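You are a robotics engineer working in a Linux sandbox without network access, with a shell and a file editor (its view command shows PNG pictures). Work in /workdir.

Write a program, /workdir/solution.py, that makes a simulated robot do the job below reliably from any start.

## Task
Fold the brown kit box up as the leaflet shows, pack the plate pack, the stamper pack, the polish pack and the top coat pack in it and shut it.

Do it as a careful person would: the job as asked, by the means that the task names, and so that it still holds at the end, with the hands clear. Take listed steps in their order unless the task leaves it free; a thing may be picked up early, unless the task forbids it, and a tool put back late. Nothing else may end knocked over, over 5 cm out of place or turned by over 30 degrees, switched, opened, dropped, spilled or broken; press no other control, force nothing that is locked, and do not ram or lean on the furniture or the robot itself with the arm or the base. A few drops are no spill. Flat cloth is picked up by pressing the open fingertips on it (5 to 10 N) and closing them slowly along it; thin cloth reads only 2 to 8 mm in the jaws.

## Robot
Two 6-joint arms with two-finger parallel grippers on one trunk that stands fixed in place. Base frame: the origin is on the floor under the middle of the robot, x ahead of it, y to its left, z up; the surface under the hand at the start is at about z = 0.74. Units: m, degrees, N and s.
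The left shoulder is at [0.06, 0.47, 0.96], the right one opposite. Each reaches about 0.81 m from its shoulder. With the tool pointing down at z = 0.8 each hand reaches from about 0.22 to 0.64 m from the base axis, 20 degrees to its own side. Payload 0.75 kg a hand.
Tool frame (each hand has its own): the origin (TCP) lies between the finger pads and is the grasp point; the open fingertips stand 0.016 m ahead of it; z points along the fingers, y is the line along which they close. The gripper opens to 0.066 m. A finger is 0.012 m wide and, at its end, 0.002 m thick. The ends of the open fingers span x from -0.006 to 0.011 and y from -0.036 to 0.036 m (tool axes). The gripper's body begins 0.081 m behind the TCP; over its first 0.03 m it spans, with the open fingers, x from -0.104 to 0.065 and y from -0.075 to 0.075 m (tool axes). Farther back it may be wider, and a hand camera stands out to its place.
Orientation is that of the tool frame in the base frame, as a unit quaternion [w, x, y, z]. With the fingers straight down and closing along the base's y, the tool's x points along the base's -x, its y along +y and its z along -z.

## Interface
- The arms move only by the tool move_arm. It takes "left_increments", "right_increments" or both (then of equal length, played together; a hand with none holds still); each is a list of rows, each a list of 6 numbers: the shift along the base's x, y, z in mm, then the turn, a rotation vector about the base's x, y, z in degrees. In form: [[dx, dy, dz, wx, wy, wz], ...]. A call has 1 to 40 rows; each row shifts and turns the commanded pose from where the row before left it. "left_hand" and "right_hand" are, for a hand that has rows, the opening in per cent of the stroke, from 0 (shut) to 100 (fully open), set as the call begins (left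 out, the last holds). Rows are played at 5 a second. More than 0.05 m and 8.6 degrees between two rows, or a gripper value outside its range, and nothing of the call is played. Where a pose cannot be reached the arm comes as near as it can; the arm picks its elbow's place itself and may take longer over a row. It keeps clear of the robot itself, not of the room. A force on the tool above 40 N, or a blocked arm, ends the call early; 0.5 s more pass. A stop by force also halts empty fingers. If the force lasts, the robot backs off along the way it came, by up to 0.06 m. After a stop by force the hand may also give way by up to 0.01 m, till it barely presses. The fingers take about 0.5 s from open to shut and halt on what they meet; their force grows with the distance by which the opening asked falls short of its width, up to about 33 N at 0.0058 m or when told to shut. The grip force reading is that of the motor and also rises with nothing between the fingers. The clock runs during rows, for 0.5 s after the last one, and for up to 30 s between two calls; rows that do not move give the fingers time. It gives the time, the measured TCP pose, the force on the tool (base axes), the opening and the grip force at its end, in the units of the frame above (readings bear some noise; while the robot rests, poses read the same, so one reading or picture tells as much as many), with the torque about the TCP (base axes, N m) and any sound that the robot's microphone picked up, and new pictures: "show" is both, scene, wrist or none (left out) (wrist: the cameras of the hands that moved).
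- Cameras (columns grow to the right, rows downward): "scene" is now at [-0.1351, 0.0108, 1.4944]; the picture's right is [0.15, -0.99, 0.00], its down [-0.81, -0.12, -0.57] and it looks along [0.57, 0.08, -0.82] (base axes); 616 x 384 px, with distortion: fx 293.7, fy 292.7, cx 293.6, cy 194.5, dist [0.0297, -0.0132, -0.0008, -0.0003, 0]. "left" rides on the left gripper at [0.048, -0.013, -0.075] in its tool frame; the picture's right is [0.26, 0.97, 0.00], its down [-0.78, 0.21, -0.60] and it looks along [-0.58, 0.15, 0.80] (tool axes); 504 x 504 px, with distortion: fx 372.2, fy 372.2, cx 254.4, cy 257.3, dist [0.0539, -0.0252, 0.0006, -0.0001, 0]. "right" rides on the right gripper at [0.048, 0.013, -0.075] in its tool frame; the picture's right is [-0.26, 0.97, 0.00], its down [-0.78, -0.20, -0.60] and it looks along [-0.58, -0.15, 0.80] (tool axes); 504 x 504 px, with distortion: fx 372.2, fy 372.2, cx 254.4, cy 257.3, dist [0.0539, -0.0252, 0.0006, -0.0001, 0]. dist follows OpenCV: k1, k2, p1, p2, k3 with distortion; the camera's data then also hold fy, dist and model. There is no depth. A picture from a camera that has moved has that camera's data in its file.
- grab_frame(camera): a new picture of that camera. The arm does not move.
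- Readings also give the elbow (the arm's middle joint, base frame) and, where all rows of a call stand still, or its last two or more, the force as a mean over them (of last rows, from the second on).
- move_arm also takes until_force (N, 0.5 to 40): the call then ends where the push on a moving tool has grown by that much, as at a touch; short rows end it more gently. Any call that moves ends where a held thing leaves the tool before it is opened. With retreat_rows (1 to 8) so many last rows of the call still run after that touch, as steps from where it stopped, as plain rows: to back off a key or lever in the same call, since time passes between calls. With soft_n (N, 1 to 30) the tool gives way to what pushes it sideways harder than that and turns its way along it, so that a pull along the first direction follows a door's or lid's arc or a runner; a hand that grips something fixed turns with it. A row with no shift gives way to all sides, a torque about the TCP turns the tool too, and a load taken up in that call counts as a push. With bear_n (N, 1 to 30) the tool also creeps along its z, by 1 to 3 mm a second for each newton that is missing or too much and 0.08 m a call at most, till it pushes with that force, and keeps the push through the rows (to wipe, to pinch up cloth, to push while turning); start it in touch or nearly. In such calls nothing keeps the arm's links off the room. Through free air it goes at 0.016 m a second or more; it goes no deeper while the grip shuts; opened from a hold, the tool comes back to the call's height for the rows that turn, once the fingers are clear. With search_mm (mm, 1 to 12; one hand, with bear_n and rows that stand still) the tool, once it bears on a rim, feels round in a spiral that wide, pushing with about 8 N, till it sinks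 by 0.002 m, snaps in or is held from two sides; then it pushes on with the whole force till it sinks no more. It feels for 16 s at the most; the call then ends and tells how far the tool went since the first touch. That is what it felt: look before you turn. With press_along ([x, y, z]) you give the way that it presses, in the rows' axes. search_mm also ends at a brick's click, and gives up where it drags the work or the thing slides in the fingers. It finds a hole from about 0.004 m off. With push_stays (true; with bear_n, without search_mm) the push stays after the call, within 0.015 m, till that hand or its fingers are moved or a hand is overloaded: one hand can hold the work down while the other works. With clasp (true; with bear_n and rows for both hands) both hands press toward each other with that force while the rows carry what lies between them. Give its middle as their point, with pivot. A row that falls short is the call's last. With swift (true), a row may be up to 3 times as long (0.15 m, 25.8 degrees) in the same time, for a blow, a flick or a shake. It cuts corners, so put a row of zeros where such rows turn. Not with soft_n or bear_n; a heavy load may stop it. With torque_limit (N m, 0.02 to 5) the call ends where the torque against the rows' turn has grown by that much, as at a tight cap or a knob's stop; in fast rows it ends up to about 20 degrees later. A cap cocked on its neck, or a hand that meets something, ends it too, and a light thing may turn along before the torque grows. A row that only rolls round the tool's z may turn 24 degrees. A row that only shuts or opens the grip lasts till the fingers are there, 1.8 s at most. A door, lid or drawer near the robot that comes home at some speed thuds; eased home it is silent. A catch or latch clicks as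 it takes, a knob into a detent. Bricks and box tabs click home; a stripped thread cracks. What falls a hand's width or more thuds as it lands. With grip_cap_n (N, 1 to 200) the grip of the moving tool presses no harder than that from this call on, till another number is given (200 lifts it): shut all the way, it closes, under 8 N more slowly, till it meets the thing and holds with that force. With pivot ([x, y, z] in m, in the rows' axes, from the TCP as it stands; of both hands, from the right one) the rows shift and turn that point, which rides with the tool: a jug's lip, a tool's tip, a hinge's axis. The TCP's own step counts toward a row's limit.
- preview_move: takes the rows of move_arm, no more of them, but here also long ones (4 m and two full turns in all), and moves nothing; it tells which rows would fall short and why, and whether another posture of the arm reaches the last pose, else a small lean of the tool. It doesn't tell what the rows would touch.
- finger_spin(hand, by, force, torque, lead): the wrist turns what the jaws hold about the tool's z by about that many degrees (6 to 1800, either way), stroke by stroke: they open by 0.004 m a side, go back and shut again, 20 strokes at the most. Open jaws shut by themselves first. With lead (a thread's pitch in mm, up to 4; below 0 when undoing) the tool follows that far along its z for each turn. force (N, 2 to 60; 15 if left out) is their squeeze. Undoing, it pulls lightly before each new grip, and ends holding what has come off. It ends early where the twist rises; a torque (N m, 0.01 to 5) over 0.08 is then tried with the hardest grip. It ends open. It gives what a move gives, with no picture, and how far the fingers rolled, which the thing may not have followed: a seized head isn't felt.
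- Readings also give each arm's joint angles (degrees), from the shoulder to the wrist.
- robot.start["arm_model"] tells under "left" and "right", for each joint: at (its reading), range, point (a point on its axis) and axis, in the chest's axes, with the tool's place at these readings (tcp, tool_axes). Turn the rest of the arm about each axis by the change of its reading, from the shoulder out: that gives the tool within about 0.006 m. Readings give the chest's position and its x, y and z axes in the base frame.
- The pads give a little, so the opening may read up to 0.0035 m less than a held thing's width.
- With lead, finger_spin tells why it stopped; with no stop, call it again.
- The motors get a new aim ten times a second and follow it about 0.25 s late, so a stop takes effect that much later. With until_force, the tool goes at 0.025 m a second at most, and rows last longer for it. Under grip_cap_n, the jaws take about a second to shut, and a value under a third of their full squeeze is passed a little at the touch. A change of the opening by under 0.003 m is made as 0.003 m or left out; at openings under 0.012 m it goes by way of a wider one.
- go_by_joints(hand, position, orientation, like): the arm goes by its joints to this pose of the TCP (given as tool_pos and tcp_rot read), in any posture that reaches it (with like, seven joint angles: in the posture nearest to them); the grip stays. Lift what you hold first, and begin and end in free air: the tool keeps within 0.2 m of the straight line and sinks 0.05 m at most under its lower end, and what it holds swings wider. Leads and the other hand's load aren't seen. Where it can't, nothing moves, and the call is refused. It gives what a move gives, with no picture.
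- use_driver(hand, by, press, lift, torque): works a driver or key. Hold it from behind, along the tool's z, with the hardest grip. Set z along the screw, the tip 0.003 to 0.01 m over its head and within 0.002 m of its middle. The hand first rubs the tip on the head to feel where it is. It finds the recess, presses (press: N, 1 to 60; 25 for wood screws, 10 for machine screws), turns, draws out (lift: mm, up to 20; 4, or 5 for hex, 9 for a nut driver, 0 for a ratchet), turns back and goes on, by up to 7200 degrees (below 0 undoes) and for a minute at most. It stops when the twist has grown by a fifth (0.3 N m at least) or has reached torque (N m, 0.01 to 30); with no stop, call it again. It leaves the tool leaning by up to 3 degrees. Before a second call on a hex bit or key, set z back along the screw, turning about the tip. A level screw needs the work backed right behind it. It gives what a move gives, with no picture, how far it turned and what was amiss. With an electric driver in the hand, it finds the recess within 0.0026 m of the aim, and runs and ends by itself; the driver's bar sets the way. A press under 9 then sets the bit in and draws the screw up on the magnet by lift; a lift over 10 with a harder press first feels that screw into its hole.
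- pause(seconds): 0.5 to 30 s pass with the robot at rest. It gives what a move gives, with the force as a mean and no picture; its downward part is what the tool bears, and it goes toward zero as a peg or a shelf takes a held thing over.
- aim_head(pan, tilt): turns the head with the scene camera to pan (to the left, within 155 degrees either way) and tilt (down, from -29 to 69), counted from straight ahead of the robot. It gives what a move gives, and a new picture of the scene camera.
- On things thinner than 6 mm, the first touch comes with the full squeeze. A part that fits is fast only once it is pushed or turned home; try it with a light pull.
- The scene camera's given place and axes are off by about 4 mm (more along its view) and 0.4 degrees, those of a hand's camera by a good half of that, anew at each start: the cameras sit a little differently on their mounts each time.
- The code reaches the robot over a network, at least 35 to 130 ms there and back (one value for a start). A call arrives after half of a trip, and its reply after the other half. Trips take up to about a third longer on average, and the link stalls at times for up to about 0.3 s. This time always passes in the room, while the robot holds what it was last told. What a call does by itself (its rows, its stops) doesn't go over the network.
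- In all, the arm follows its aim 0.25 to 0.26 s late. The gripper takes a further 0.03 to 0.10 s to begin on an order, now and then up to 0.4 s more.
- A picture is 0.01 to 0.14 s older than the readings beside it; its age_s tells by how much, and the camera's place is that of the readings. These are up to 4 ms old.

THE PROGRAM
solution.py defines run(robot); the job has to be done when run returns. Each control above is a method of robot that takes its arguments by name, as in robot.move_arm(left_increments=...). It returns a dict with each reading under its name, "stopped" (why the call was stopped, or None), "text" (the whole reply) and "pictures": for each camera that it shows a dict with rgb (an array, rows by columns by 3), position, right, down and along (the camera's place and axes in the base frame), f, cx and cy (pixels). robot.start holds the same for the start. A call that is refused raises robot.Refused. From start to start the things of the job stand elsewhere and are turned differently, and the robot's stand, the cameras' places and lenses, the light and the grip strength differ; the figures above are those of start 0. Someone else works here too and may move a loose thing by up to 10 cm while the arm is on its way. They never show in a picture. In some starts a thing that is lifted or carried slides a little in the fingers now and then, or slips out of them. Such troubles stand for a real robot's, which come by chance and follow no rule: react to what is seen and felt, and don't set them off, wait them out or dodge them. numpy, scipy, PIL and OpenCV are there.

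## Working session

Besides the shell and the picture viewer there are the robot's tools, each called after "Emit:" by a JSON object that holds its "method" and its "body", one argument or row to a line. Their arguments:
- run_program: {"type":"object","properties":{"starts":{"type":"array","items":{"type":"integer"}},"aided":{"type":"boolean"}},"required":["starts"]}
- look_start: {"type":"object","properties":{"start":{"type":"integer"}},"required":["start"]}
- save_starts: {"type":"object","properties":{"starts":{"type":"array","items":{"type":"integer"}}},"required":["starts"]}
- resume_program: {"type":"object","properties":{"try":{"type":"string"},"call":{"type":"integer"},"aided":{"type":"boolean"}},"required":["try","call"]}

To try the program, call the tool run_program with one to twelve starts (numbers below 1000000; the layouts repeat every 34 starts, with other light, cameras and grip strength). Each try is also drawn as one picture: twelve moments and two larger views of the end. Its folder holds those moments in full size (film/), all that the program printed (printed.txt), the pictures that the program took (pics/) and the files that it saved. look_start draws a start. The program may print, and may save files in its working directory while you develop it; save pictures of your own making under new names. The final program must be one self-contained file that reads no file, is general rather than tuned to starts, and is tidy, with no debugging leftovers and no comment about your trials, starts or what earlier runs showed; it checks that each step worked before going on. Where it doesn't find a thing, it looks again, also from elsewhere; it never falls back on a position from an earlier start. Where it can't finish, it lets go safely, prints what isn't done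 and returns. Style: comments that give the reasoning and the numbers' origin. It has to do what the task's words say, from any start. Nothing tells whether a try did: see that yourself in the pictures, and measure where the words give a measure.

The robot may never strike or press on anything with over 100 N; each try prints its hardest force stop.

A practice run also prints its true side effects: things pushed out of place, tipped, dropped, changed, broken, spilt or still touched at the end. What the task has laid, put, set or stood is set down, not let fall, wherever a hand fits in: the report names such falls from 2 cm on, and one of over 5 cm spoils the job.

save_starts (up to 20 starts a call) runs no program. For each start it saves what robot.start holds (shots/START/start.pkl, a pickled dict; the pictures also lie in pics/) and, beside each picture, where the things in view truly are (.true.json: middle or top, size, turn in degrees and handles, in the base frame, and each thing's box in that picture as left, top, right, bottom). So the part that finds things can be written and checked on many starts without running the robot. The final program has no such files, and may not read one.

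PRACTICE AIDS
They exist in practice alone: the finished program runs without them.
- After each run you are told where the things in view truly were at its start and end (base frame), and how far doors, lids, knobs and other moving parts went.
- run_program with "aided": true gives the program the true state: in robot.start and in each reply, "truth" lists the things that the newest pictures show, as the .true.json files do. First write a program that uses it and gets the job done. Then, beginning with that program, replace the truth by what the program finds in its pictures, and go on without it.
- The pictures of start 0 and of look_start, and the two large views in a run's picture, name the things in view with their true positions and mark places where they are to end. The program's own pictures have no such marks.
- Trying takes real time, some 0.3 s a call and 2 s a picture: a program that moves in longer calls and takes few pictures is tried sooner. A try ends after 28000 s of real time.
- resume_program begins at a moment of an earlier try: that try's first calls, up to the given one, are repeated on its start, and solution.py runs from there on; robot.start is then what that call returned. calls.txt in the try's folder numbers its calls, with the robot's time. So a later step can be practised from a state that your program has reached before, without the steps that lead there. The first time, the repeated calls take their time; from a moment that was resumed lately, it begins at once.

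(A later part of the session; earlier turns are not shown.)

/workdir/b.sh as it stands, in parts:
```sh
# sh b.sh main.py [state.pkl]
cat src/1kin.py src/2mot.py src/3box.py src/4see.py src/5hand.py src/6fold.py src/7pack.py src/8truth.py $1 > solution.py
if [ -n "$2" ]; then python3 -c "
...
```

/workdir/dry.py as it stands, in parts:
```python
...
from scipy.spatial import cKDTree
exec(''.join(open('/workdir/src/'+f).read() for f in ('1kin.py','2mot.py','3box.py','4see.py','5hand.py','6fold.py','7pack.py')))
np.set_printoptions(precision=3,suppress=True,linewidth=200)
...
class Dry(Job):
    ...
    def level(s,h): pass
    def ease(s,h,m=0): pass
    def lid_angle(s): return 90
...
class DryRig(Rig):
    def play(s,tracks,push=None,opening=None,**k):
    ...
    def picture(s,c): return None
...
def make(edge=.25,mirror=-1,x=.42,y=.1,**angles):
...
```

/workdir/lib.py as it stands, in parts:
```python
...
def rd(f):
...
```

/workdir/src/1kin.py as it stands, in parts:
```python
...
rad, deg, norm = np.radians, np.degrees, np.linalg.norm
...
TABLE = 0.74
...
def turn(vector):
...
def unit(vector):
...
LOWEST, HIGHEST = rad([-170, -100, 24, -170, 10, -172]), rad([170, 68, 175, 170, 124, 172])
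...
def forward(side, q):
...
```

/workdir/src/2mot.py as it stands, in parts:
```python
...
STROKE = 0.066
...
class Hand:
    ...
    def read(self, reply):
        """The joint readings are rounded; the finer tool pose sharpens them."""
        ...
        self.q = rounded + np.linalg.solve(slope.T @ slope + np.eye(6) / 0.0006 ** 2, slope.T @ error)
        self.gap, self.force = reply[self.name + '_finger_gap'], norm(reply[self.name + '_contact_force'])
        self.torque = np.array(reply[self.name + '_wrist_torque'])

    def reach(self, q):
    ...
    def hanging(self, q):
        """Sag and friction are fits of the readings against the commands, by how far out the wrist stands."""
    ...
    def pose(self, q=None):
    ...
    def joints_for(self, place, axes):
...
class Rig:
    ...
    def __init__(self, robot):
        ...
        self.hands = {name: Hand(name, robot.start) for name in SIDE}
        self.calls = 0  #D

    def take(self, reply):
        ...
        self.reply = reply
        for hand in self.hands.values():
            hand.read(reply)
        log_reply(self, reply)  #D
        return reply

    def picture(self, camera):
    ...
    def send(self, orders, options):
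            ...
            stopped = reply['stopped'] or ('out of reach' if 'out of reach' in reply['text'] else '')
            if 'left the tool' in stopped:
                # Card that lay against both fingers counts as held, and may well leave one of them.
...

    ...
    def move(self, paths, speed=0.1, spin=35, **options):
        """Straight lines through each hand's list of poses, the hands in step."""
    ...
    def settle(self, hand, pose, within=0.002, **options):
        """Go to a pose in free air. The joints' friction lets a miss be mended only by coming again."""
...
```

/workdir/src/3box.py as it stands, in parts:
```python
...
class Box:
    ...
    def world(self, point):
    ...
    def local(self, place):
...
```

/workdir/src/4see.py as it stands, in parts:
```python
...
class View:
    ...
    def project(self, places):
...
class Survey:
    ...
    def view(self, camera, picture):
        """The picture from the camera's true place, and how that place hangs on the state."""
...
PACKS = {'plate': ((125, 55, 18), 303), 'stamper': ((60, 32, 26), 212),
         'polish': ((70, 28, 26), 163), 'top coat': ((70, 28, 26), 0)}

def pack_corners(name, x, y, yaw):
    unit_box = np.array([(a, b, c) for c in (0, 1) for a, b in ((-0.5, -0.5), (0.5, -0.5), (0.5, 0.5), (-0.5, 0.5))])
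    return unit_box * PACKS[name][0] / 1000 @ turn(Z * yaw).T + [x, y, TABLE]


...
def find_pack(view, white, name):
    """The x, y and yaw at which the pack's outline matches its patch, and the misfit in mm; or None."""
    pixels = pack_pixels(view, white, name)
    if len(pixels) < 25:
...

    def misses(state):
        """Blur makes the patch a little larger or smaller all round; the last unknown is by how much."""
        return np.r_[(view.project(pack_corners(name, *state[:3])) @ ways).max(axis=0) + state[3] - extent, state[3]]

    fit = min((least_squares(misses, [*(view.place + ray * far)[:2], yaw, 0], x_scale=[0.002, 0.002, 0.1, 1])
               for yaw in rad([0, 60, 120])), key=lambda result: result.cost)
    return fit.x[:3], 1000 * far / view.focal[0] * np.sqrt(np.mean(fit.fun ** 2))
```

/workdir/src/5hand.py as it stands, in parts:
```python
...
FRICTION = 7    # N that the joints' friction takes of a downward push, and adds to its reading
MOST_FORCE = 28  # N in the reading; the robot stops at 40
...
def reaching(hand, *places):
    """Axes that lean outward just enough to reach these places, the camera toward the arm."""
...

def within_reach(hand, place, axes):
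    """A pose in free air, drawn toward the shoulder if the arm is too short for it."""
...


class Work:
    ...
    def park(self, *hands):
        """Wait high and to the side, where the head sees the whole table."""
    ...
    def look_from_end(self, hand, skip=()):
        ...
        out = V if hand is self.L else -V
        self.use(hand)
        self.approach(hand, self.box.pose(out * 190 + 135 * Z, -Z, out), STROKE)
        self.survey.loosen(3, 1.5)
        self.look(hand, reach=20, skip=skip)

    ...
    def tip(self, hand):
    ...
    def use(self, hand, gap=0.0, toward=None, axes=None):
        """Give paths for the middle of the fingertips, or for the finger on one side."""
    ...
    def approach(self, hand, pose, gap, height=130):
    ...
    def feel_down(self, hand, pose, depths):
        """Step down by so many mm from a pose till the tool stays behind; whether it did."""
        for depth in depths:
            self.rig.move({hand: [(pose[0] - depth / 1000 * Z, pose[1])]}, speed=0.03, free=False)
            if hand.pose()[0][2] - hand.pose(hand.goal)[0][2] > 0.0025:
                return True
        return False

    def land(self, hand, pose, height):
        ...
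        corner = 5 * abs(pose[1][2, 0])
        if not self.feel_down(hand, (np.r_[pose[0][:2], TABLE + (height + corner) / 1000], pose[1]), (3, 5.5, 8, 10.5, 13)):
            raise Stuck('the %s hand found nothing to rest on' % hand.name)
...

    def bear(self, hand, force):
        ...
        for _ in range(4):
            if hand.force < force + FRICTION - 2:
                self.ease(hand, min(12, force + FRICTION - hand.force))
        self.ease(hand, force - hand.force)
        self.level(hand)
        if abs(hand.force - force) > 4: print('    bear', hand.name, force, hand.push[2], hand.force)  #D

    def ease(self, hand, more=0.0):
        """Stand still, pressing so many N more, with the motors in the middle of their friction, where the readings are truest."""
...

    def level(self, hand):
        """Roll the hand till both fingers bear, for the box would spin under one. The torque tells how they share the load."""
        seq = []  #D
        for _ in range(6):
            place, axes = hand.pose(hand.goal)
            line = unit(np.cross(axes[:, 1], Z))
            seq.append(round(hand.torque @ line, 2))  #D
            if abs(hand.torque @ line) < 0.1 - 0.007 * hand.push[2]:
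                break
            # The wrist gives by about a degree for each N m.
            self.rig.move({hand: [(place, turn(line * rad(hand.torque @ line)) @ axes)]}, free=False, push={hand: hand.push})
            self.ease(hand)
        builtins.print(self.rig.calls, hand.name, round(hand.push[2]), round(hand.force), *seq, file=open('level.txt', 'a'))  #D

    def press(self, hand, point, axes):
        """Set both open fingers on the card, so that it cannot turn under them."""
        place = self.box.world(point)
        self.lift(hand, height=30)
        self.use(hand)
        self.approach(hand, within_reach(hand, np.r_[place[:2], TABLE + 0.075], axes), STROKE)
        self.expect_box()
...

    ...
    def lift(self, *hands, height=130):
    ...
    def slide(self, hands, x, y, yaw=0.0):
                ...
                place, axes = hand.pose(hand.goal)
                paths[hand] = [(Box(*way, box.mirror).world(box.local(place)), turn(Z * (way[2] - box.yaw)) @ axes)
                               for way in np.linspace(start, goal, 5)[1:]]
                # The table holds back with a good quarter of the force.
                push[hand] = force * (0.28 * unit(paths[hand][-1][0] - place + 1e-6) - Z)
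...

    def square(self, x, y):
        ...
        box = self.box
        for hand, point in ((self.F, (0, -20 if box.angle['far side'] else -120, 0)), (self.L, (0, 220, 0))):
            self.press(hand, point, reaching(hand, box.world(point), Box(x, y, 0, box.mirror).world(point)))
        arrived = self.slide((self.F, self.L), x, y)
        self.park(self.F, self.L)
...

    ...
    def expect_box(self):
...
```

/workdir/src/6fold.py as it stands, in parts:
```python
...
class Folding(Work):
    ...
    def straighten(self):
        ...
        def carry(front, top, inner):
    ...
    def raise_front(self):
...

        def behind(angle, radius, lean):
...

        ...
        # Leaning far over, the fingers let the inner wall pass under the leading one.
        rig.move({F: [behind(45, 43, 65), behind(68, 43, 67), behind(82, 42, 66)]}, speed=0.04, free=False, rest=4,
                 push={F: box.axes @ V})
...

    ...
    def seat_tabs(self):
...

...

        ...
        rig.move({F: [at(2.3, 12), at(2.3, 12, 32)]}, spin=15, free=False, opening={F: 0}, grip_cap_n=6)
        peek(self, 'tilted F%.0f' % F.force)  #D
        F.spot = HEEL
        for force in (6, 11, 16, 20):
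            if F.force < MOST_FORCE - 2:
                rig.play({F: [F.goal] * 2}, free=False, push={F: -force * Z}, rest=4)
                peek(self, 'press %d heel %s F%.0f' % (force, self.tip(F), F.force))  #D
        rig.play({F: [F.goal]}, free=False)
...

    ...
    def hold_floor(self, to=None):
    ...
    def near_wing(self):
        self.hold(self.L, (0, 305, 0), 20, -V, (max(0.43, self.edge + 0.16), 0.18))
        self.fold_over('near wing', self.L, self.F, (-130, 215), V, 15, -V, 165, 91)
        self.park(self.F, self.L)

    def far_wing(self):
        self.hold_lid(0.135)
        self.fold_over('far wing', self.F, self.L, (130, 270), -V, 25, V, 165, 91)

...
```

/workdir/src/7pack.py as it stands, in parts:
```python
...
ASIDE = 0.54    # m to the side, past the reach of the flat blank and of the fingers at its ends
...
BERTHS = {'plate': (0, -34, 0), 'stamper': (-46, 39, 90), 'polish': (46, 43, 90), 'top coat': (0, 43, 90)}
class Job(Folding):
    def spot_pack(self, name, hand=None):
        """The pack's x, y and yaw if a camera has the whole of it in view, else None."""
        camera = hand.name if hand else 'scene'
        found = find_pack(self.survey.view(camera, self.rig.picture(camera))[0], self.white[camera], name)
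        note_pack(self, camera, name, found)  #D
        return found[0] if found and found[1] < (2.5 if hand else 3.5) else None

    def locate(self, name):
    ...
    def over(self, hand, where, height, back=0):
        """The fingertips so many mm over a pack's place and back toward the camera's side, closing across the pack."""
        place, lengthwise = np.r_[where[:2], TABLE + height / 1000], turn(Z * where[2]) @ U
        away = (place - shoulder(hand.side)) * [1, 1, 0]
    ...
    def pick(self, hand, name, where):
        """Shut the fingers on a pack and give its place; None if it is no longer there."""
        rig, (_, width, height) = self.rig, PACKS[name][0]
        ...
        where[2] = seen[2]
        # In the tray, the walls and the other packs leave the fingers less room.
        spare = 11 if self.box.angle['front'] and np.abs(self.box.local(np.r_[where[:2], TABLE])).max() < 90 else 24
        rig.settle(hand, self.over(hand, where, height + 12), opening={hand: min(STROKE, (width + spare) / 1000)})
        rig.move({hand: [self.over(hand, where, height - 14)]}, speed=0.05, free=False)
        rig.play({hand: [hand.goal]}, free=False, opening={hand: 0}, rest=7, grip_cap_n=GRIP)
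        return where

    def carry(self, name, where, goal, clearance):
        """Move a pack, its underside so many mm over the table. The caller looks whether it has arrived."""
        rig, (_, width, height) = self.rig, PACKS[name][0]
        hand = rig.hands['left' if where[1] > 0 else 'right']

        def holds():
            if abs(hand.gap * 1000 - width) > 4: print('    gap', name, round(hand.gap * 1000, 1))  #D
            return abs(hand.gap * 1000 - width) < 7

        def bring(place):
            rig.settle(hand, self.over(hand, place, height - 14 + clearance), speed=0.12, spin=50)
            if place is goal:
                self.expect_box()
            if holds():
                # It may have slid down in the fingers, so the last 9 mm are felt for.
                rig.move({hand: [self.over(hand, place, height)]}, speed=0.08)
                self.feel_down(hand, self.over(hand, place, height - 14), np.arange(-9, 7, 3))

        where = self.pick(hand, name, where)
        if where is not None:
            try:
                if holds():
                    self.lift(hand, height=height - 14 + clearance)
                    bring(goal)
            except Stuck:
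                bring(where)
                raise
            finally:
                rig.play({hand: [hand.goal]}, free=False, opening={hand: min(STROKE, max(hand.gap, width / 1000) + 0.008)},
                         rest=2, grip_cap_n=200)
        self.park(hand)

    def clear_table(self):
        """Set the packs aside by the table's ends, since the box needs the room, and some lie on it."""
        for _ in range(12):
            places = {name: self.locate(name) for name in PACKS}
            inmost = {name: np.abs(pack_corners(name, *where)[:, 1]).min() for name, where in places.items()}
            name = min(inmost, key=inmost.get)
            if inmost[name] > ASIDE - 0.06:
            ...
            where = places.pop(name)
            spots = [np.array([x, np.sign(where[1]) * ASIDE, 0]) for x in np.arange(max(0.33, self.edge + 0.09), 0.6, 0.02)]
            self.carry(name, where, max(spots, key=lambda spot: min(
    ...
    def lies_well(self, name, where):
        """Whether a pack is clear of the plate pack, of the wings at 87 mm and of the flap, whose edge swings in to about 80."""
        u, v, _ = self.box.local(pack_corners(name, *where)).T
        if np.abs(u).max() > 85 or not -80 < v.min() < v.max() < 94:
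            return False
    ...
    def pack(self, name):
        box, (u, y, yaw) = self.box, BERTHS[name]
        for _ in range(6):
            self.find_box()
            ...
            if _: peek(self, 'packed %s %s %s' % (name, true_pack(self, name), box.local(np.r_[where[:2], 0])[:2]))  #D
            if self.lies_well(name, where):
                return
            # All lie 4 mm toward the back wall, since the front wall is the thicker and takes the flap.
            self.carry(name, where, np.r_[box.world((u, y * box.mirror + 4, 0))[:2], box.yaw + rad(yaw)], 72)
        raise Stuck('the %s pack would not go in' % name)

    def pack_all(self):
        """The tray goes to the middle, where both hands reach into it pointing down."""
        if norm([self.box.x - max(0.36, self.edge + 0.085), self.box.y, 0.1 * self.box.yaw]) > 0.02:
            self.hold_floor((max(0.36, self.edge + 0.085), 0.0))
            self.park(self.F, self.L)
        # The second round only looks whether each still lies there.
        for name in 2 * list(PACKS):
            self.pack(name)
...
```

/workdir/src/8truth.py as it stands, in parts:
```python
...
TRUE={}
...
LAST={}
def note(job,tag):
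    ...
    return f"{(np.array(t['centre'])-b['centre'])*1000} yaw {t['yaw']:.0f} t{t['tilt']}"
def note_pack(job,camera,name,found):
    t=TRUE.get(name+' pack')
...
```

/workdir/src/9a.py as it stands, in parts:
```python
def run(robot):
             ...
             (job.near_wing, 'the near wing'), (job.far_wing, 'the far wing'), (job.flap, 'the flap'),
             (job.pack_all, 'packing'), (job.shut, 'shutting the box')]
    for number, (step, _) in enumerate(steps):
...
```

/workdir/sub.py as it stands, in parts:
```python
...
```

```bash
cd /workdir; cat > t24.py <<'E'
import glob,re
f=lambda s:[float(x) for x in s.replace(',',' ').split()]
for d in sorted(glob.glob('runs/07[2-9]*')+glob.glob('runs/08*')):
    try: T={int(l.split()[0]):l for l in open(d+'/trace.txt')}; O=open(d+'/out.txt').read()
    except: continue
    P=lambda n,h:[m for m in re.findall(r'([lr]) \[(.*?)\] g\[(.*?)\] p\[(.*?)\] f\[.*?\] F\[(.*?)\] gap(\S+) (\S+)',T[n]) if m[0]==h][0]
    carries=0
    for h in 'lr':
        held=False
        for n in T:
            m=P(n,h); now=20<float(m[5])<58 and float(m[6])>4
            carries+=now and not held; held=now
    ev=[]
    for n,row,h in re.findall(r'(\d+) stopped in row (\d+) \((l|r)\w+ hand\): the held',O):
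        n=int(n); ks=[k for k in T if k<n]; b=P(ks[-1],h)
        if 20<float(b[5])<58 and float(b[6])>4:
            k=len(ks)-1
            while float(P(ks[k],h)[6])>4 and float(P(ks[k],h)[5])>20: k-=1
            ev.append(f"{h} w{float(b[5]):.0f} t{float(T[n].split()[1])-float(T[ks[k+1]].split()[1]):.1f} at {[round(x) for x in f(P(n,h)[1])]}")
    if carries: print(d[5:],carries,' | '.join(ev))
E
python3 t24.py; awk '/SAVE front_ears/,/SAVE back_ears/' runs/077_start121/out.txt | cut -c1-150 | head -90; grep -B4 -A3 'cannot reach' runs/077_start121/out.txt | cut -c1-150
```

```text
072_start36 9 
072_start42 9 r w54 t4.2 at [504, -431, 781]
072_start45 8 
072_start48 9 
072_start50 8 
072_start58 9 
072_start63 9 
075_start36 4 
075_start39 4 
075_start63 5 
076_start69 8 
076_start71 8 
076_start72 8 
076_start73 9 
076_start74 8 
076_start77 8 
076_start78 3 
076_start80 7 
076_start93 8 
076_start96 9 
077_start112 4 
077_start115 9 
077_start117 10 l w27 t5.3 at [332, 539, 790] | l w27 t2.8 at [505, 381, 792]
077_start119 10 r w31 t2.8 at [361, -341, 792]
077_start120 8 
077_start121 10 
077_start123 8 
077_start124 8 
077_start125 10 l w27 t5.0 at [457, 504, 787]
077_start128 8 
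077_start132 8 
077_start134 11 l w27 t5.2 at [395, 485, 789] | l w27 t3.1 at [404, 416, 791] | l w27 t10.9 at [414, 57, 767]
462 610s SAVE front_ears 
491 pried front=0/23 top=0/10 inner=0/10 | 426 92 -0 / 417 90 0
499 pinched front=0/14 inner=0/12
    held [   2.2 -168.8    0.6]
503 held front=0/10 top=0/80 inner=0/4 | 426 92 -0 / 418 90 -1
507 lifted front=0/53 top=42/51 inner=0/2 | 426 92 -0 / 417 90 0
511 dropped front=0/25 top=42/45 | 426 92 -0 / 416 90 0
514 measured front front=80/78 top=42/35 inner=0 | 427 91 -0 / 417 90 0
520 to 32 f-0.5 front=50/90 top=42/23 inner=0/-4 | 427 91 -0 / 417 89 0
STUCK the inner wall does not go down
525 stuck top=42/35 inner=0/-2 nfe=90/91
    529 stopped in row 2 (left hand): the held thing left the tool; the commanded pose is now the measured one
564 measured front front=76/74 top=42 inner=0 nfe=90/89 | 425 88 0 / 415 84 1
570 to 32 f-0.4 front=50/90 top=42/28 inner=0/-3
STUCK the inner wall does not go down
573 stuck top=42/41 inner=0
    577 stopped in row 2 (left hand): the held thing left the tool; the commanded pose is now the measured one
628 measured front front=75/73 | 422 93 1 / 411 89 1
634 to 32 f-0.5 front=50/90 top=42/25 inner=0/-3
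STUCK the inner wall does not go down
636 stuck front=50/90 top=42/34 inner=0/-2
    640 stopped in row 2 (left hand): the held thing left the tool; the commanded pose is now the measured one
702 measured front front=77/74 top=42/41 inner=0 | 424 94 0 / 413 90 0
708 to 32 f-0.4 front=50/84 | 424 94 0 / 413 89 0
713 to 55 f0.1 front=50/83 top=42/59 inner=0/3
716 to 77 f-0.3 front=50/86 top=42/72 inner=0/6
720 to 102 f-0.8 front=50/88 top=42/89 inner=0/10
723 to 130 f-1.2 top=42/91 inner=0/38 ns=82/90
726 to 160 f-2.0 front=50/89 top=42/100 inner=0/63
729 pinched 5.7 [-66.5 -86.4  16.4] top=42/75 inner=0/105 | 424 94 0 / 413 89 0 t1
731 tilted F18 front=50/90 top=42/85 inner=0/95 | 424 94 0 / 413 89 1
    732 heard: click, click
733 press 6 heel [ 79.3 -86.3  52.4] F17 top=42/88 inner=0/93 | 424 94 0 / 413 89 0
735 press 11 heel [ 79.4 -86.5  52.3] F17 
737 press 16 heel [ 79.7 -86.6  52.4] F24 
739 press 20 heel [ 79.7 -86.8  52.3] F25 
745 measured front front=92/90 top=90/89 inner=90/91 | 424 93 0 / 413 89 0
747 968s SAVE front_wall front=90 fs=90 ns=90
824 nudged fs=90/92 fbe=0/98 | 406 25 1 / 396 19 2
828 ear fbe=90/94
838 nudged ns=90/92 nbe=0/98 | 406 25 1 / 395 18 2
842 ear nbe=90/93
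847 1127s SAVE back_ears  | 406 25 1 / 394 18 2
1169 measured far wing fw=4/0 | 390 135 -6 / 377 133 -6
1201 measured far wing fw=10/7 | 390 135 -6 / 377 134 -6
1231 measured far wing fw=84/100
1233 1615s SAVE far_wing fw=91/100
STUCK the left hand cannot reach [ 0.4 -0.1  0.7]
1260 stuck  | 389 134 -5 / 378 132 -5
1326 measured flap flap=60/62 | 376 136 -3 / 364 134 -3
1331 1737s SAVE flap flap=70/62 | 376 136 -3 / 364 135 -3
```

```bash
cd /workdir; python3 tr.py 077_start121 512 524 l; python3 tr.py 077_start121 703 712 l; python3 tr.py 077_start120 1 2 l >/dev/null; grep -h 'to 32\|to 55\|measured front front=[78]\|dropped' runs/077_start1{15,17,19,20,23,24,25,28,32,34}/out.txt | cut -d'|' -f1 | sed 's/front=[0-9]*\//f/; s/top=42\//t/; s/inner=0\//i/; s/measured front/up/' | awk '{$1="";printf "%s;", $0} /to 55/{print ""}'; ls runs/077_start121/pics | awk -F_ '$1>505 && $1<545' | tr '\n' ' '
```

```text
512 l 364,226,755 g-4,1,1 F-6,2,6 o66
513 l 363,194,780 g-5,0,1 p0,-1,0 F-2,5,-6 o66
515 l 364,171,814 g-6,3,-8 p0,-1,0 F-9,10,14 o63
516 l 364,171,814 g-6,4,-8 p0,-2,0 F-5,9,13 o63
517 l 364,171,814 g-6,4,-8 p0,-1,0 F-5,8,15 o63
518 l 364,171,814 g-6,4,-8 F-9,8,16 o63
519 l 365,171,814 g-6,4,-8 F-2,5,12 o63
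521 l 366,166,814 g-8,4,-11 p0,1,0 F-4,4,8 o60
522 l 366,166,814 g-8,4,-11 p0,1,0 F-4,4,8 o60
523 l 366,166,813 g-8,4,-11 p0,2,0 F-6,2,8 o60
524 l 367,164,814 g-8,5,-15 p0,2,0 F-8,4,14 o56
703 l 360,175,805 g-4,2,1 p0,-1,0 F-5,3,2 o58
704 l 359,174,806 g-3,3,0 p0,-2,0 F-3,4,3 o58
705 l 359,174,806 g-3,3,1 p0,-1,0 F-5,3,3 o58
706 l 359,174,806 g-3,3,0 F-2,1,4 o58
707 l 360,175,805 g-4,2,1 F-3,0,3 o58
709 l 361,174,803 g-5,-1,0 F-1,3,-7 o56
710 l 361,173,803 g-5,-1,0 F-1,2,-6 o56
711 l 362,172,804 g-6,1,-1 F1,1,-4 o56
712 l 360,171,800 g-4,0,-2 F-1,2,-5 o52
 dropped f25 t43; up f79; to 32 f-0.6 f90; to 55 f-0.5 f86 t56;
 dropped f23 t44; up f74; to 32 f-0.5 f86 nfe=90/89; to 55 f-0.3 f83 t60;
 dropped f25 t45; up f77; to 32 f-0.6 f90 nfe=90; to 55 f0.2 f89 t54;
 dropped f24 top=42; up f81; to 32 f-0.5 f90; to 55 f-0.1 f87 t56;
 dropped f24 t45; up f76; to 32 f-0.7 f87 nfe=90/89; to 55 f-0.2 f84 t57;
 dropped f25 t43; up f78; to 32 f-0.4 f90; to 55 f-0.1 f89 t54;
 dropped f21 t45 i1; up f74; to 32 f-0.4 f86 nfe=90/89; to 55 f-0.4 f83 t59 i3;
 dropped f24 t43; up f76; to 32 f-0.6 f90 nfe=90/91; to 55 f-0.4 f87 t55 nfe=90/89;
 dropped f21 t43 i1; up f73; to 32 f-0.6 f83; to 55 f-0.2 f80 t61 i4;
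 dropped f22 t44 i1; up f74; to 32 f-0.5 f85; to 55 f-0.5 f83 t60 i4;
506_left.json 506_left.png 525_scene.json 525_scene.png 533_scene.json 533_scene.png 537_scene.json 537_scene.png 541_scene.json 541_scene.png 
```

```bash
cd /workdir; python3 tr.py 077_start121 1233 1260 l | tail -12; cat t18.py | head -20; python3 - <<'E'
from lib import *
J=rd('runs/077_start121/joints.pkl'); T=[int(l.split()[0]) for l in open('runs/077_start121/trace.txt')]
for n,j in zip(T,J):
    if n in (1232,1240,1245,1250,1255,1258): print(n,[ (h[0],deg(h[3])) for h in j if h[0]=='left'])
E
awk '{n=NF-4; c[n]++} END{for(k in c) print k,c[k]}' runs/077*/level.txt; awk 'NF>=9' runs/077*/level.txt | head -30
```

```text
1246 l 351,-57,742 g5,0,-1 p1,-3,-12 F-1,2,10 o66
1247 l 351,-57,742 g5,0,-1 p0,0,-12 F4,-8,8 o66
1249 l 351,-57,742 g5,0,-1 p0,0,-12 F-2,1,10 o66
1250 l 351,-56,742 g6,-1,-1 p0,0,-20 F1,-6,16 o66
1251 l 351,-56,742 g6,-1,-1 p0,0,-15 F-2,2,15 o66
1252 l 354,-62,742 g3,2,-1 p1,-3,-12 F-4,10,18 o66
1253 l 354,-62,742 g3,1,-1 p0,0,-12 F-4,7,15 o65
1255 l 354,-62,742 g4,1,-1 p0,0,-12 F-1,-3,9 o66
1256 l 354,-61,742 g4,1,-1 p0,0,-21 F6,-18,16 o66
1257 l 354,-62,742 g4,1,-1 p0,0,-9 F4,-10,8 o66
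1258 l 354,-61,742 g4,1,-1 p0,0,-9 F3,-6,6 o66
1259 l 354,-61,742 g4,1,-1 p0,0,-9 F3,-7,6 o66
from dry import *
import lib
d=sys.argv[1]+'/'
J=dict(zip([int(l.split()[0]) for l in open(d+'trace.txt')],lib.rd(d+'joints.pkl')))
class H: pass
np.set_printoptions(precision=1)
for c in range(int(sys.argv[2]),int(sys.argv[3])+1):
    if c not in J: continue
    cl=[]
    for n,q,order,goal,head,push,F,T,hang in J[c]:
        h=H(); h.side=SIDE[n]; cl.append(cloud(h,q,.03))
    a,b=cl; A,B=np.vstack(a[:2]),np.vstack(b[:2]); tA,tB=cKDTree(A),cKDTree(B)
    print(c,'clear %.0f %.0f %.0f'%(1000*tA.query(B)[0].min(),1000*tA.query(b[2])[0].min()-33,1000*tB.query(a[2])[0].min()-33),*[f'| {deg(j[1]).round().astype(int)} d{deg(j[1]-j[2]-j[8])} F{np.round(j[6]).astype(int)}' for j in J[c]])
1240 [('left', array([ 58.9,  49.7,  75.2,  15.4,  33.2, 148.9]))]
1245 [('left', array([ 59. ,  49.6,  75.5,  14.6,  32.8, 149.5]))]
1250 [('left', array([ 60.2,  49.5,  75.5,   9.7,  31.3, 160.5]))]
1255 [('left', array([ 61.2,  49.7,  75.2,   4.7,  30.6, 171. ]))]
1258 [('left', array([ 61.4,  49.7,  75.2,   4. ,  30.5, 171.5]))]
1 165
2 89
3 43
4 43
5 24
6 83
152 right -9 9 0.2 0.27 0.39 -0.39 0.23 0.16
170 left -7 10 0.5 -0.54 0.39 -0.48 -0.19 0.21
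257 left -13 13 -0.37 -0.36 -0.36 -0.36 -0.03
359 right -21 25 -0.52 -0.83 -1.14 -0.83 -0.78 -0.29
413 right -20 24 0.38 -0.25 0.43 -0.4 0.15
565 left -10 10 0.38 0.4 0.37 0.38 0.27 0.31
648 left -23 25 0.32 -0.55 0.95 -0.61 0.86 -0.88
679 left -25 24 0.57 0.67 0.95 0.94 0.42 0.41
780 left -27 28 0.74 -0.44 0.85 -0.79 0.88 -0.75
826 right -26 23 -0.79 -0.52 -0.56 -0.44 0.21
895 left -15 18 0.3 0.3 0.44 0.47 0.28 0.26
1199 left -13 11 0.35 0.38 0.32 0.2 0.12
257 right -9 8 0.21 0.24 -0.28 -0.26 -0.19 0.43
336 left -13 12 -0.28 -0.55 -0.54 -0.34 -0.16
416 right -14 13 -0.26 -0.43 -0.51 -0.46 -0.46 -0.61
630 left -10 10 0.42 -0.26 0.39 -0.44 0.27 -0.3
710 left -24 25 0.98 -0.8 1.44 -0.6 0.14
738 left -24 22 0.69 0.42 0.44 0.46 0.54 0.5
805 left -27 27 0.6 0.65 -0.43 0.94 -0.44 0.87
830 left -9 10 -0.4 -0.43 -0.2 -0.22 -0.06
908 left -15 14 0.51 0.62 0.28 0.29 0.09
1055 left -24 22 0.43 0.39 0.83 -0.4 0.69 -0.69
1259 left -15 15 0.55 0.33 -0.57 0.37 -0.5 -0.28
230 right -7 10 0.28 0.21 0.27 -0.25 0.43 -0.23
355 left -19 21 -0.3 -0.31 -0.33 -0.45 -0.18
410 right -11 14 -0.3 -0.77 -0.83 -0.65 -0.24 -0.16
430 right -24 24 -0.52 -0.96 -0.81 -0.65 -0.23
683 left -21 23 0.67 -0.71 0.7 -0.86 0.63 0.02
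708 left -26 25 0.29 0.31 0.35 0.52 0.51 0.15
790 left -9 10 0.25 -0.49 0.24 -0.42 0.32 -0.38
```

```bash
cd /workdir; cat > p1.py <<'E'
from sub import sub
# --- motion
sub('2mot.py',"""        self.gap, self.force = reply[self.name + '_finger_gap'], norm(reply[self.name + '_contact_force'])
        self.torque = np.array(reply[self.name + '_wrist_torque'])
""","""        self.gap = reply[self.name + '_finger_gap']
        self.force, self.torque = np.array([reply[self.name + '_contact_force'], reply[self.name + '_wrist_torque']])
""")
sub('2mot.py',"""        self.calls = 0  #D
""","""        self.laden = False      # whether a hand carries a pack
        self.calls = 0  #D
""")
sub('2mot.py',"if 'left the tool' in stopped:","if 'left the tool' in stopped and not self.laden:")
sub('2mot.py','''        for hand in self.hands.values():
            hand.command = place, axes = forward(hand.side, hand.q - hand.hanging(hand.q))
            self.take(self.robot.go_by_joints(hand=hand.name, position=list(place), like=list(self.reply[hand.name + '_joint angles']),
                                              orientation=list(np.roll(Rotation.from_matrix(axes).as_quat(), 1))))
''','''        def stops(hand):
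            hand.command = place, axes = forward(hand.side, hand.q - hand.hanging(hand.q))
            return self.take(self.robot.go_by_joints(hand=hand.name, like=list(self.reply[hand.name + '_joint angles']), position=list(place),
                                                     orientation=list(np.roll(Rotation.from_matrix(axes).as_quat(), 1))))['stopped']

        for _ in range(3):
            if not any([stops(hand) for hand in self.hands.values()]):
                break
''')
# --- packs in any attitude
sub('4see.py','''def pack_corners(name, x, y, yaw):
    unit_box = np.array([(a, b, c) for c in (0, 1) for a, b in ((-0.5, -0.5), (0.5, -0.5), (0.5, 0.5), (-0.5, 0.5))])
    return unit_box * PACKS[name][0] / 1000 @ turn(Z * yaw).T + [x, y, TABLE]
''','''def pack_corners(name, x, y, yaw, lift, pitch=0.0, roll=0.0):
    """The corners of a pack whose middle is `lift` higher than if it lay on the table."""
    half = np.array(PACKS[name][0]) / 2000
    corners = half * [(a, b, c) for a in (-1, 1) for b in (-1, 1) for c in (-1, 1)]
    return corners @ Rotation.from_euler('ZYX', [yaw, pitch, roll]).as_matrix().T + [x, y, TABLE + half[2] + lift]
''')
sub('4see.py','''    """The x, y and yaw at which the pack's outline matches its patch, and the misfit in mm; or None."""
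''','''    """The x, y, yaw and lift at which the pack's outline matches its patch to a few mm, or None."""
''')
s=open('src/4see.py').read(); i=s.index('    def misses(state):')
s=s[:i]+'''    def misses(state):
        """Blur makes the patch a little larger or smaller all round; the first unknown is by how much."""
        blur, *pose = np.r_[state, 0, 0, 0][:7]
        return np.r_[(view.project(pack_corners(name, *pose)) @ ways).max(axis=0) + blur - extent, blur]

    def best_of(guesses):
        fit = min((least_squares(misses, guess, x_scale=[1, 0.002, 0.002, 0.1, 0.002, 0.1, 0.1][:len(guess)]) for guess in guesses),
                  key=lambda result: result.cost)
        return fit.x, 1000 * far / view.focal[0] * np.sqrt(np.mean(fit.fun ** 2))

    near = far < 0.3
    state, misfit = best_of([0, *(view.place + ray * far)[:2], yaw] for yaw in rad([0, 60, 120]))
    log_pack(name, near, state, misfit)  #D
    if misfit < (1.5 if near else 3.5):
        return np.r_[state[1:], 0]
    if near:
        # One that has slipped from the fingers may lie on another or lean on a wall, which shows only from near by.
        raised, raised_misfit = best_of([*state, 0.015, pitch, 0] for pitch in rad([-25, 0, 25]))
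        log_pack(name, near, raised, raised_misfit)  #D
        if raised_misfit < min(1.5, misfit / 2) and 0.006 < raised[4] < 0.06:
            return raised[1:5]
    return np.r_[state[1:], 0] if misfit < 2.5 else None

'''
open('src/4see.py','w').write(s)
sub('7pack.py','''        """The pack's x, y and yaw if a camera has the whole of it in view, else None."""
        camera = hand.name if hand else 'scene'
        found = find_pack(self.survey.view(camera, self.rig.picture(camera))[0], self.white[camera], name)
        note_pack(self, camera, name, found)  #D
        return found[0] if found and found[1] < (2.5 if hand else 3.5) else None
''','''        """The pack's x, y, yaw and lift if a camera has the whole of it in view, else None."""
        camera = hand.name if hand else 'scene'
        LAST['at'] = self.rig.calls + 1  #D
        return find_pack(self.survey.view(camera, self.rig.picture(camera))[0], self.white[camera], name)
''')
sub('8truth.py',"def note_pack(job,camera,name,found):","""def log_pack(name,near,s,mis):
    t=TRUE.get(name+' pack')
    if mis>(1.4 if near else 2.8) or len(s)>4: print('   ',LAST['at'],'near' if near else 'far',name,s[1:3]*1000,round(deg(s[3])),*([np.r_[s[4]*1000,deg(s[5:])]] if len(s)>4 else []),'mis %.1f'%mis,*([np.r_[(s[1:3]-t['centre'][:2])*1000,(deg(s[3])-t['yaw']+90)%180-90],'z',t['centre'][2],'t',t['tilt']] if t else []))
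def note_pack(job,camera,name,found):""")
sub('7pack.py',"np.r_[where[:2], TABLE + height / 1000], turn(Z * where[2]) @ U","np.r_[where[:2], TABLE + where[3] + height / 1000], turn(Z * where[2]) @ U")
sub('7pack.py','''        # In the tray, the walls and the other packs leave the fingers less room.
        spare = 11 if self.box.angle['front'] and np.abs(self.box.local(np.r_[where[:2], TABLE])).max() < 90 else 24
        rig.settle(hand, self.over(hand, where, height + 12), opening={hand: min(STROKE, (width + spare) / 1000)})
        rig.move({hand: [self.over(hand, where, height - 14)]}, speed=0.05, free=False)
        rig.play(''','''        # By the folded box, its walls and the other packs leave the fingers less room, and may be met higher up.
        spare, descent = (11, 62 - height) if self.box.angle['front'] and abs(where[1]) < ASIDE - 0.1 else (24, 8)
        rig.settle(hand, self.over(hand, where, height + descent), opening={hand: min(STROKE, (width + spare) / 1000)})
        if self.feel_down(hand, self.over(hand, where, height), np.arange(14, -descent, -4)[::-1]):
            note(self, 'blocked')  #D
            return None
        rig.play(''')
sub('7pack.py','''        """Shut the fingers on a pack and give its place; None if it is no longer there."""''','''        """Shut the fingers on a pack and give its place; None if it is no longer there, or they meet something."""''')
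s=open('src/7pack.py').read(); i=s.index('    def carry(self'); j=s.index('    def clear_table')
s=s[:i]+'''    def carry(self, name, where, goal, clearance):
        """Move a pack, its underside so many mm over the table; whether it stayed in the fingers till it was down."""
        rig, (_, width, height) = self.rig, PACKS[name][0]
        hand = rig.hands['left' if where[1] > 0 else 'right']

        def holds():
            if abs(hand.gap * 1000 - width) > 4: print('    gap', name, round(hand.gap * 1000, 1))  #D
            return abs(hand.gap * 1000 - width) < 7

        def bring(place):
            rig.settle(hand, self.over(hand, place, height - 14 + clearance), speed=0.12, spin=50)
            if place is goal:
                self.expect_box()
            if holds():
                # It may have slid down in the fingers, so the last 9 mm are felt for.
                rig.move({hand: [self.over(hand, place, height)]}, speed=0.08)
                self.feel_down(hand, self.over(hand, place, height - 14), np.arange(-9, 7, 3))
            return holds()

        where, arrived = self.pick(hand, name, where), False
        if where is not None:
            try:
                rig.laden = True
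                if holds():
                    self.lift(hand, height=height - 14 + clearance)
                    arrived = bring(goal)
            except Stuck as trouble:
                print('    carry:', str(trouble)[:80], self.rig.calls)  #D
                if holds():
                    bring(where)
                    raise
            finally:
                rig.laden = False
                rig.play({hand: [hand.goal]}, free=False, opening={hand: min(STROKE, hand.gap + 0.009)}, rest=2, grip_cap_n=200)
        self.park(hand)
        return arrived

'''+s[j:]
open('src/7pack.py','w').write(s)
sub('7pack.py',"np.array([x, np.sign(where[1]) * ASIDE, 0])","np.array([x, np.sign(where[1]) * ASIDE, 0, 0])")
sub('7pack.py',"        if np.abs(u).max() > 85 or not","        if where[3] or np.abs(u).max() > 85 or not")
sub('7pack.py','''        box, (u, y, yaw) = self.box, BERTHS[name]
''','''        """Put a pack in its place. One that slips from the fingers is taken up again and set down, wherever it has fallen."""
        box, (u, y, yaw), set_down = self.box, BERTHS[name], True
''')
sub('7pack.py',"            if self.lies_well(name, where):","            if set_down and self.lies_well(name, where):")
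sub('7pack.py',"            self.carry(name, where, np.r_[box.world((u, y * box.mirror + 4, 0))[:2], box.yaw + rad(yaw)], 72)","            set_down = self.carry(name, where, np.r_[box.world((u, y * box.mirror + 4, 0))[:2], box.yaw + rad(yaw), 0], 72)")
# --- touching
sub('5hand.py','''        """Step down by so many mm from a pose till the tool stays behind; whether it did."""
        for depth in depths:
            self.rig.move({hand: [(pose[0] - depth / 1000 * Z, pose[1])]}, speed=0.03, free=False)
            if hand.pose()[0][2] - hand.pose(hand.goal)[0][2] > 0.0025:
                return True
''','''        """Step down by so many mm from a pose till the tool meets something; whether it did."""
        for depth in depths:
            before = hand.pose()[0][2]
            self.rig.move({hand: [(pose[0] - depth / 1000 * Z, pose[1])]}, speed=0.03, free=False)
            now = hand.pose()[0][2]
            # A stretched arm trails by some mm in free air too, but it keeps moving.
            if now - hand.pose(hand.goal)[0][2] > 0.0025 and (before - now < 0.001 or hand.force[2] > FRICTION + 5):
                return True
''')
sub('5hand.py',"(3, 5.5, 8, 10.5, 13)):","np.arange(3, 16, 2.5)):")
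sub('5hand.py','''            if hand.force < force + FRICTION - 2:
                self.ease(hand, min(12, force + FRICTION - hand.force))
        self.ease(hand, force - hand.force)
        self.level(hand)
        if abs(hand.force - force) > 4: print('    bear', hand.name, force, hand.push[2], hand.force)  #D
''','''            more = min(12, force + FRICTION - hand.force[2], MOST_FORCE + 4 - norm(hand.force))
            if more > 2:
                self.ease(hand, more)
        self.ease(hand, min(0, force - hand.force[2]))
        self.level(hand)
        if abs(hand.force[2] - force) > 5 or norm(hand.force) > 30: print('    bear', self.rig.calls, hand.name, force, round(hand.push[2]), hand.force)  #D
''')
s=open('src/5hand.py').read(); i=s.index('    def level(self'); j=s.index('    def press(self')
s=s[:i]+'''    def level(self, hand):
        """Roll the hand till both fingers bear, for the box would spin under one.

        The torque tells which one bears more. The load changes over within half a degree, so the step is halved at each turn.
        """
        step = 0.0
        seq = []  #D
        for _ in range(6):
            place, axes = hand.pose(hand.goal)
            line = unit(np.cross(axes[:, 1], Z))
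            torque = hand.torque @ line
            seq.append(round(torque, 2))  #D
            if abs(torque) < 0.1 + 0.008 * hand.force[2]:
                break
            step = -step / 2 if step * torque < 0 else step or np.copysign(rad(0.7), torque)
            self.rig.move({hand: [(place, turn(line * step) @ axes)]}, free=False, push={hand: hand.push})
            self.ease(hand)
        builtins.print(self.rig.calls, hand.name, round(hand.push[2]), round(hand.force[2]), *seq, file=open('level.txt', 'a'))  #D

'''+s[j:]
open('src/5hand.py','w').write(s)
sub('5hand.py','''def within_reach(''','''def tipped(hand, place, axes):
    """A pose, tipped about the jaws' line as little as keeps the arm from stretching and the wrist from straightening."""
    for angle in sorted(range(-30, 31, 2), key=abs):
        q = hand.joints_for(place, axes @ turn(V * rad(angle)))
        if q is not None and q[2] > LOWEST[2] + rad(8) and q[4] > LOWEST[4] + rad(5):
            return place, axes @ turn(V * rad(angle))
    return place, axes


def within_reach(''')
sub('5hand.py','''                paths[hand] = [(Box(*way, box.mirror).world(box.local(place)), turn(Z * (way[2] - box.yaw)) @ axes)
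                               for way in np.linspace(start, goal, 5)[1:]]
''','''                paths[hand] = [tipped(hand, Box(*way, box.mirror).world(box.local(place)), turn(Z * (way[2] - box.yaw)) @ axes)
                               for way in np.linspace(start, goal, 7)[1:]]
''')
sub('5hand.py','''        self.use(hand)
        self.approach(hand, within_reach(hand, np.r_[place[:2], TABLE + 0.075], axes), STROKE)
''','''        self.use(hand)
        axes = tipped(hand, place, axes)[1]
        self.approach(hand, within_reach(hand, np.r_[place[:2], TABLE + 0.075], axes), STROKE)
''')
sub('6fold.py',"if F.force < MOST_FORCE - 2:","if norm(F.force) < MOST_FORCE - 2:")
sub('6fold.py',"'tilted F%.0f' % F.force","'tilted F%.0f' % norm(F.force)")
sub('6fold.py',"self.tip(F), F.force))","self.tip(F), norm(F.force)))")
sub('6fold.py',"[behind(45, 43, 65), behind(68, 43, 67), behind(82, 42, 66)]","[behind(45, 44, 66), behind(66, 45, 72), behind(82, 45, 74)]")
sub('6fold.py',"V, 15, -V, 165, 91)","V, 15, -V, 162, 94)")
sub('6fold.py',"-V, 25, V, 165, 91)","-V, 25, V, 157, 94)")
E
python3 p1.py; sed -n '80,200p' dry.py
```

```text
                h.q=h.goal=h.order=t[i]; h.push=np.array((push or {}).get(h,np.zeros(3)),float)
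            check(s.job)
    clicks=property(lambda s:2,lambda s,v:0)
    def wait(s,t): pass
    def picture(s,c): return None
class R0: start=pickle.load(open('/workdir/shots/15/start.pkl','rb'))
def make(edge=.25,mirror=-1,x=.42,y=.1,**angles):
    j=Dry.__new__(Dry); j.pins={}; j.rig=DryRig(R0); j.rig.job=j; j.rig.reply=R0.start; j.edge=edge; j.box=Box(x,y*-mirror,0,mirror); j.survey=Survey(j.rig,j.box)
    j.F,j.L=(j.rig.hands[n] for n in (('left','right') if mirror<0 else ('right','left')))
    for h in j.rig.hands.values(): h.sag=h.sag*0; h.force=0; h.felt=(lambda h=h: h.push)
    j.rest={'side':82,'ear':75}; j.box.angle.update({k.replace('_',' '):v for k,v in angles.items()}); j.park(j.F,j.L); LOG.clear(); return j
def report():
    lim={'hands':40,'table':20,'deck':25,'leaflet':40,'JF':4,'JL':4}
    print(' | '.join(t+': '+o for t,d in LOG.items() if (o:=' '.join(f'{k}={v:.0f}({WH[t,k]})' for k,v in d.items() if v<lim.get(k,99)))))
    LOG.clear()
```

```bash
cd /workdir; cat > p1.py <<'E'
from sub import sub
s=open('src/4see.py').read(); i=s.index('    near = far < 0.3')
s=s[:i]+'''    near = far < 0.5
    flat, misfit = best_of([0, *(view.place + ray * far)[:2], yaw] for yaw in rad([0, 60, 120]))
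    if near:
        # One that has slipped from the fingers may lie on another or lean on a wall, which only a hand's camera can tell.
        raised, raised_misfit = best_of([0, *flat[1:], 0.015, pitch, 0] for pitch in rad([-25, 0, 25]))
        log_pack(name, far, flat, misfit, raised, raised_misfit)  #D
        if raised_misfit < min(1.5, 0.6 * misfit) and 0.009 < raised[4] < 0.06:
            return raised[1:5]
    if not near and misfit > 2.8: log_pack(name, far, flat, misfit, flat, 0)  #D
    return np.r_[flat[1:], 0] if misfit < (2.5 if near else 3.5) else None

'''
open('src/4see.py','w').write(s)
sub('4see.py',"+ blur - extent, blur]","+ blur - extent, 3 * blur]")
s=open('src/8truth.py').read(); i=s.index('def log_pack'); j=s.index('def note_pack')
s=s[:i]+'''def log_pack(name,far,s,mis,r,rmis):
    t=TRUE.get(name+' pack'); r=np.r_[r,0,0,0]
    builtins.print(LAST['at'],name,'far %.2f blur %.1f mis %.1f'%(far,s[0],mis),(s[1:3]*1000).round(),'| lift %.0f'%(r[4]*1000),deg(r[5:7]).round(),'blur %.1f mis %.1f'%(r[0],rmis),(r[1:3]*1000).round(),*(['|',(np.array(t['centre'])*1000).round(),'t',t['tilt']] if t else []),file=open('packs.txt','a'))
'''+s[j:]
open('src/8truth.py','w').write(s)
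E
python3 p1.py; sed -i 's/h.force=0;/h.force=np.zeros(3);/; s/    def ease(s,h,m=0): pass/    def bear(s,h,m=0): pass/; s/^def note_pack/def log_pack(*a): pass\nLAST={}\ndef note_pack/' dry.py; python3 t5.py | grep -v held | fold -w 250
cat > t25.py <<'E'
from dry import *
import dry
dry.check=lambda j:0
bad=0;n=0
for edge in (.19,.32):
 for mirror in (-1,1):
  for x in (.33,.42,.53):
   for y in (-.18,-.08,.05,.2,.28):
    for yaw in (-40,-15,0,25):
        job=make(edge,mirror,x,y); job.box.yaw=rad(yaw)*-mirror; n+=1
        try: job.straighten()
        except Stuck as e: bad+=1; print(edge,mirror,x,y,yaw,e) if mirror<0 and edge<.2 else 0
print(bad,n)
E
python3 t25.py 2>&1 | grep -v JUMP | tail -30
```

```text
far_side: hands=31(fold_over/far_side) | near_side: hands=28(fold_over/near_side) F:far side=10(approach/prying) F:far front ear=7(approach/prying) | front_wall: F:near front ear=0(seat_tabs/front_wall) F:far front ear=1(seat_tabs/front_wall) | back_
ears: hands=30(ears/back_ears) F:top=1(press/pin) F:inner=1(press/pin) F:front=0(press/pin) F:far front ear=8(press/pin) F:near front ear=8(press/pin) | back_wall: F:top=10(press/pin) F:inner=10(press/pin) | near_wing: hands=33(prying/fold_over) | mi
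d: F:top=10(press/pin) F:inner=10(press/pin) | shut: table=15(raise_lid/shut) F:front=0(press/pin) F:top=1(press/pin) F:inner=1(press/pin) F:far front ear=8(press/pin) F:near front ear=8(press/pin)
far_side: hands=38(fold_over/far_side) | near_side: hands=28(fold_over/near_side) F:far side=10(approach/prying) F:far front ear=7(approach/prying) | front_ears: JL=2(press/pin) | front_wall: F:near front ear=0(seat_tabs/front_wall) F:far front ear=1
(seat_tabs/front_wall) | back_ears: hands=30(ears/back_ears) F:top=1(press/pin) F:inner=1(press/pin) F:front=0(press/pin) F:far front ear=8(press/pin) F:near front ear=8(press/pin) | back_wall: F:top=10(press/pin) F:inner=10(press/pin) | near_wing: h
ands=33(prying/fold_over) | mid: F:top=10(press/pin) F:inner=10(press/pin) | shut: table=15(raise_lid/shut) F:front=0(press/pin) F:top=1(press/pin) F:inner=1(press/pin) F:far front ear=8(press/pin) F:near front ear=8(press/pin)
0.19 -1 0.33 -0.18 -15 the left hand cannot reach [0.367 0.126 0.741]
0.19 -1 0.33 -0.18 0 the left hand cannot reach [0.37  0.22  0.741]
0.19 -1 0.33 0.28 25 the right hand cannot reach [ 0.398 -0.025  0.741]
0.19 -1 0.42 -0.18 -15 the left hand cannot reach [0.424 0.032 0.742]
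0.19 -1 0.42 -0.18 0 the left hand cannot reach [0.403 0.033 0.741]
0.19 -1 0.42 -0.18 25 the left hand cannot reach [0.369 0.077 0.741]
0.19 -1 0.42 0.2 25 the right hand cannot reach [ 0.443 -0.065  0.741]
0.19 -1 0.42 0.28 0 the right hand cannot reach [ 0.37  -0.12   0.741]
0.19 -1 0.42 0.28 25 the right hand cannot reach [0.466 0.009 0.741]
0.19 -1 0.53 -0.18 -40 the left hand cannot reach [ 0.607 -0.088  0.755]
0.19 -1 0.53 -0.18 -15 the left hand cannot reach [ 0.561 -0.064  0.755]
0.19 -1 0.53 -0.18 0 the left hand cannot reach [0.477 0.033 0.741]
0.19 -1 0.53 -0.18 25 the left hand cannot reach [0.442 0.028 0.742]
0.19 -1 0.53 -0.08 -40 the left hand cannot reach [0.531 0.087 0.741]
0.19 -1 0.53 -0.08 -15 the left hand cannot reach [0.466 0.129 0.741]
0.19 -1 0.53 0.05 25 the right hand cannot reach [ 0.498 -0.14   0.741]
0.19 -1 0.53 0.2 -15 the right hand cannot reach [ 0.387 -0.103  0.741]
0.19 -1 0.53 0.2 25 the right hand cannot reach [0.623 0.001 0.755]
0.19 -1 0.53 0.28 -40 the right hand cannot reach [0.378 0.023 0.741]
0.19 -1 0.53 0.28 -15 the right hand cannot reach [ 0.421 -0.028  0.741]
0.19 -1 0.53 0.28 25 the right hand cannot reach [0.623 0.081 0.755]
70 240
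```

```bash
cd /workdir; cat > p1.py <<'E'
from sub import sub
sub('5hand.py',"sorted(range(-30, 31, 2), key=abs)","sorted(range(-46, 47, 2), key=abs)")
sub('5hand.py',"if q is not None and q[2] > LOWEST[2] + rad(8) and q[4] > LOWEST[4] + rad(5):\n","if q is not None and q[2] > LOWEST[2] + rad(8) and q[4] > LOWEST[4] + rad(6) and abs(q[3]) < np.pi / 2:\n            if angle: print('    tipped', hand.name, angle)  #D\n")
sub('5hand.py','''        for hand, point in ((self.F, (0, -20 if box.angle['far side'] else -120, 0)), (self.L, (0, 220, 0))):
            self.press(hand, point, reaching(hand, box.world(point), Box(x, y, 0, box.mirror).world(point)))
''','''        # Each takes the flat blank the nearer to its end, the farther that lies from it.
        aside = 1000 * (box.y - y) * self.F.side
        for hand, v in ((self.F, -20 if box.angle['far side'] else np.clip(aside - 60, -180, -120)),
                        (self.L, 220 if box.angle['far side'] else np.clip(aside + 200, 220, 350))):
            point = (0, v, 0)
            self.press(hand, point, reaching(hand, box.world(point), Box(x, y, 0, box.mirror).world(point)))
''')
sub('7pack.py','''    def pack_all(self):
        """The tray goes to the middle, where both hands reach into it pointing down."""
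        if norm([self.box.x - max(0.36, self.edge + 0.085), self.box.y, 0.1 * self.box.yaw]) > 0.02:
            self.hold_floor((max(0.36, self.edge + 0.085), 0.0))
            self.park(self.F, self.L)
        # The second round only looks whether each still lies there.
''','''    def centre_tray(self):
        """The tray goes to the middle, where both hands reach into it pointing down."""
        self.hold_floor((max(0.36, self.edge + 0.085), 0.0))
        self.park(self.F, self.L)

    def pack_all(self):
        """The second round only looks whether each pack still lies there."""
''')
sub('9a.py',"             (job.pack_all, 'packing'),","             (job.centre_tray, 'setting the box ready'), (job.pack_all, 'packing'),")
E
python3 p1.py; python3 t5.py | grep -v held | grep -c tipped;  python3 t5.py | grep tipped | sort | uniq -c; python3 t25.py 2>&1 | grep -v 'JUMP\|tipped' | tail -30; python3 t25.py | grep -c JUMP; python3 - <<'E'
import json,numpy as np
o=[]
for s in range(34):
    tr=json.load(open(f'/workdir/shots/{s}/pics/000_scene.true.json')); t=[t for t in (tr if isinstance(tr,list) else tr['things']) if t['name']=='brown kit box'][0]
    m=1 if abs(t['yaw'])<90 else -1; o.append((round(t['centre'][0]*100),round(t['centre'][1]*-m*100),round(-m*((t['yaw']+90)%180-90))))
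print(sorted(o,key=lambda a:a[1]))
E
```

```text
0
0.19 -1 0.53 -0.18 -40 the left hand cannot reach [ 0.646 -0.042  0.755]
0.19 -1 0.53 0.28 25 the right hand cannot reach [ 0.678 -0.037  0.755]
8 240
0
[(34, -12, -4), (41, -8, 22), (43, -8, -5), (42, -6, -29), (40, -5, -10), (48, -4, 12), (44, -3, -1), (40, -1, 12), (40, 0, -12), (46, 0, -15), (41, 1, -18), (40, 1, -16), (48, 3, -18), (44, 3, 20), (49, 4, 3), (42, 6, -17), (42, 6, -37), (40, 6, -12), (43, 6, -15), (44, 6, -22), (45, 7, -4), (38, 7, 6), (41, 8, -13), (42, 8, -18), (35, 10, -10), (39, 10, -5), (44, 11, -17), (44, 11, -13), (48, 13, -13), (46, 13, -16), (44, 15, -29), (45, 15, -6), (42, 16, -13), (44, 18, -39)]
```

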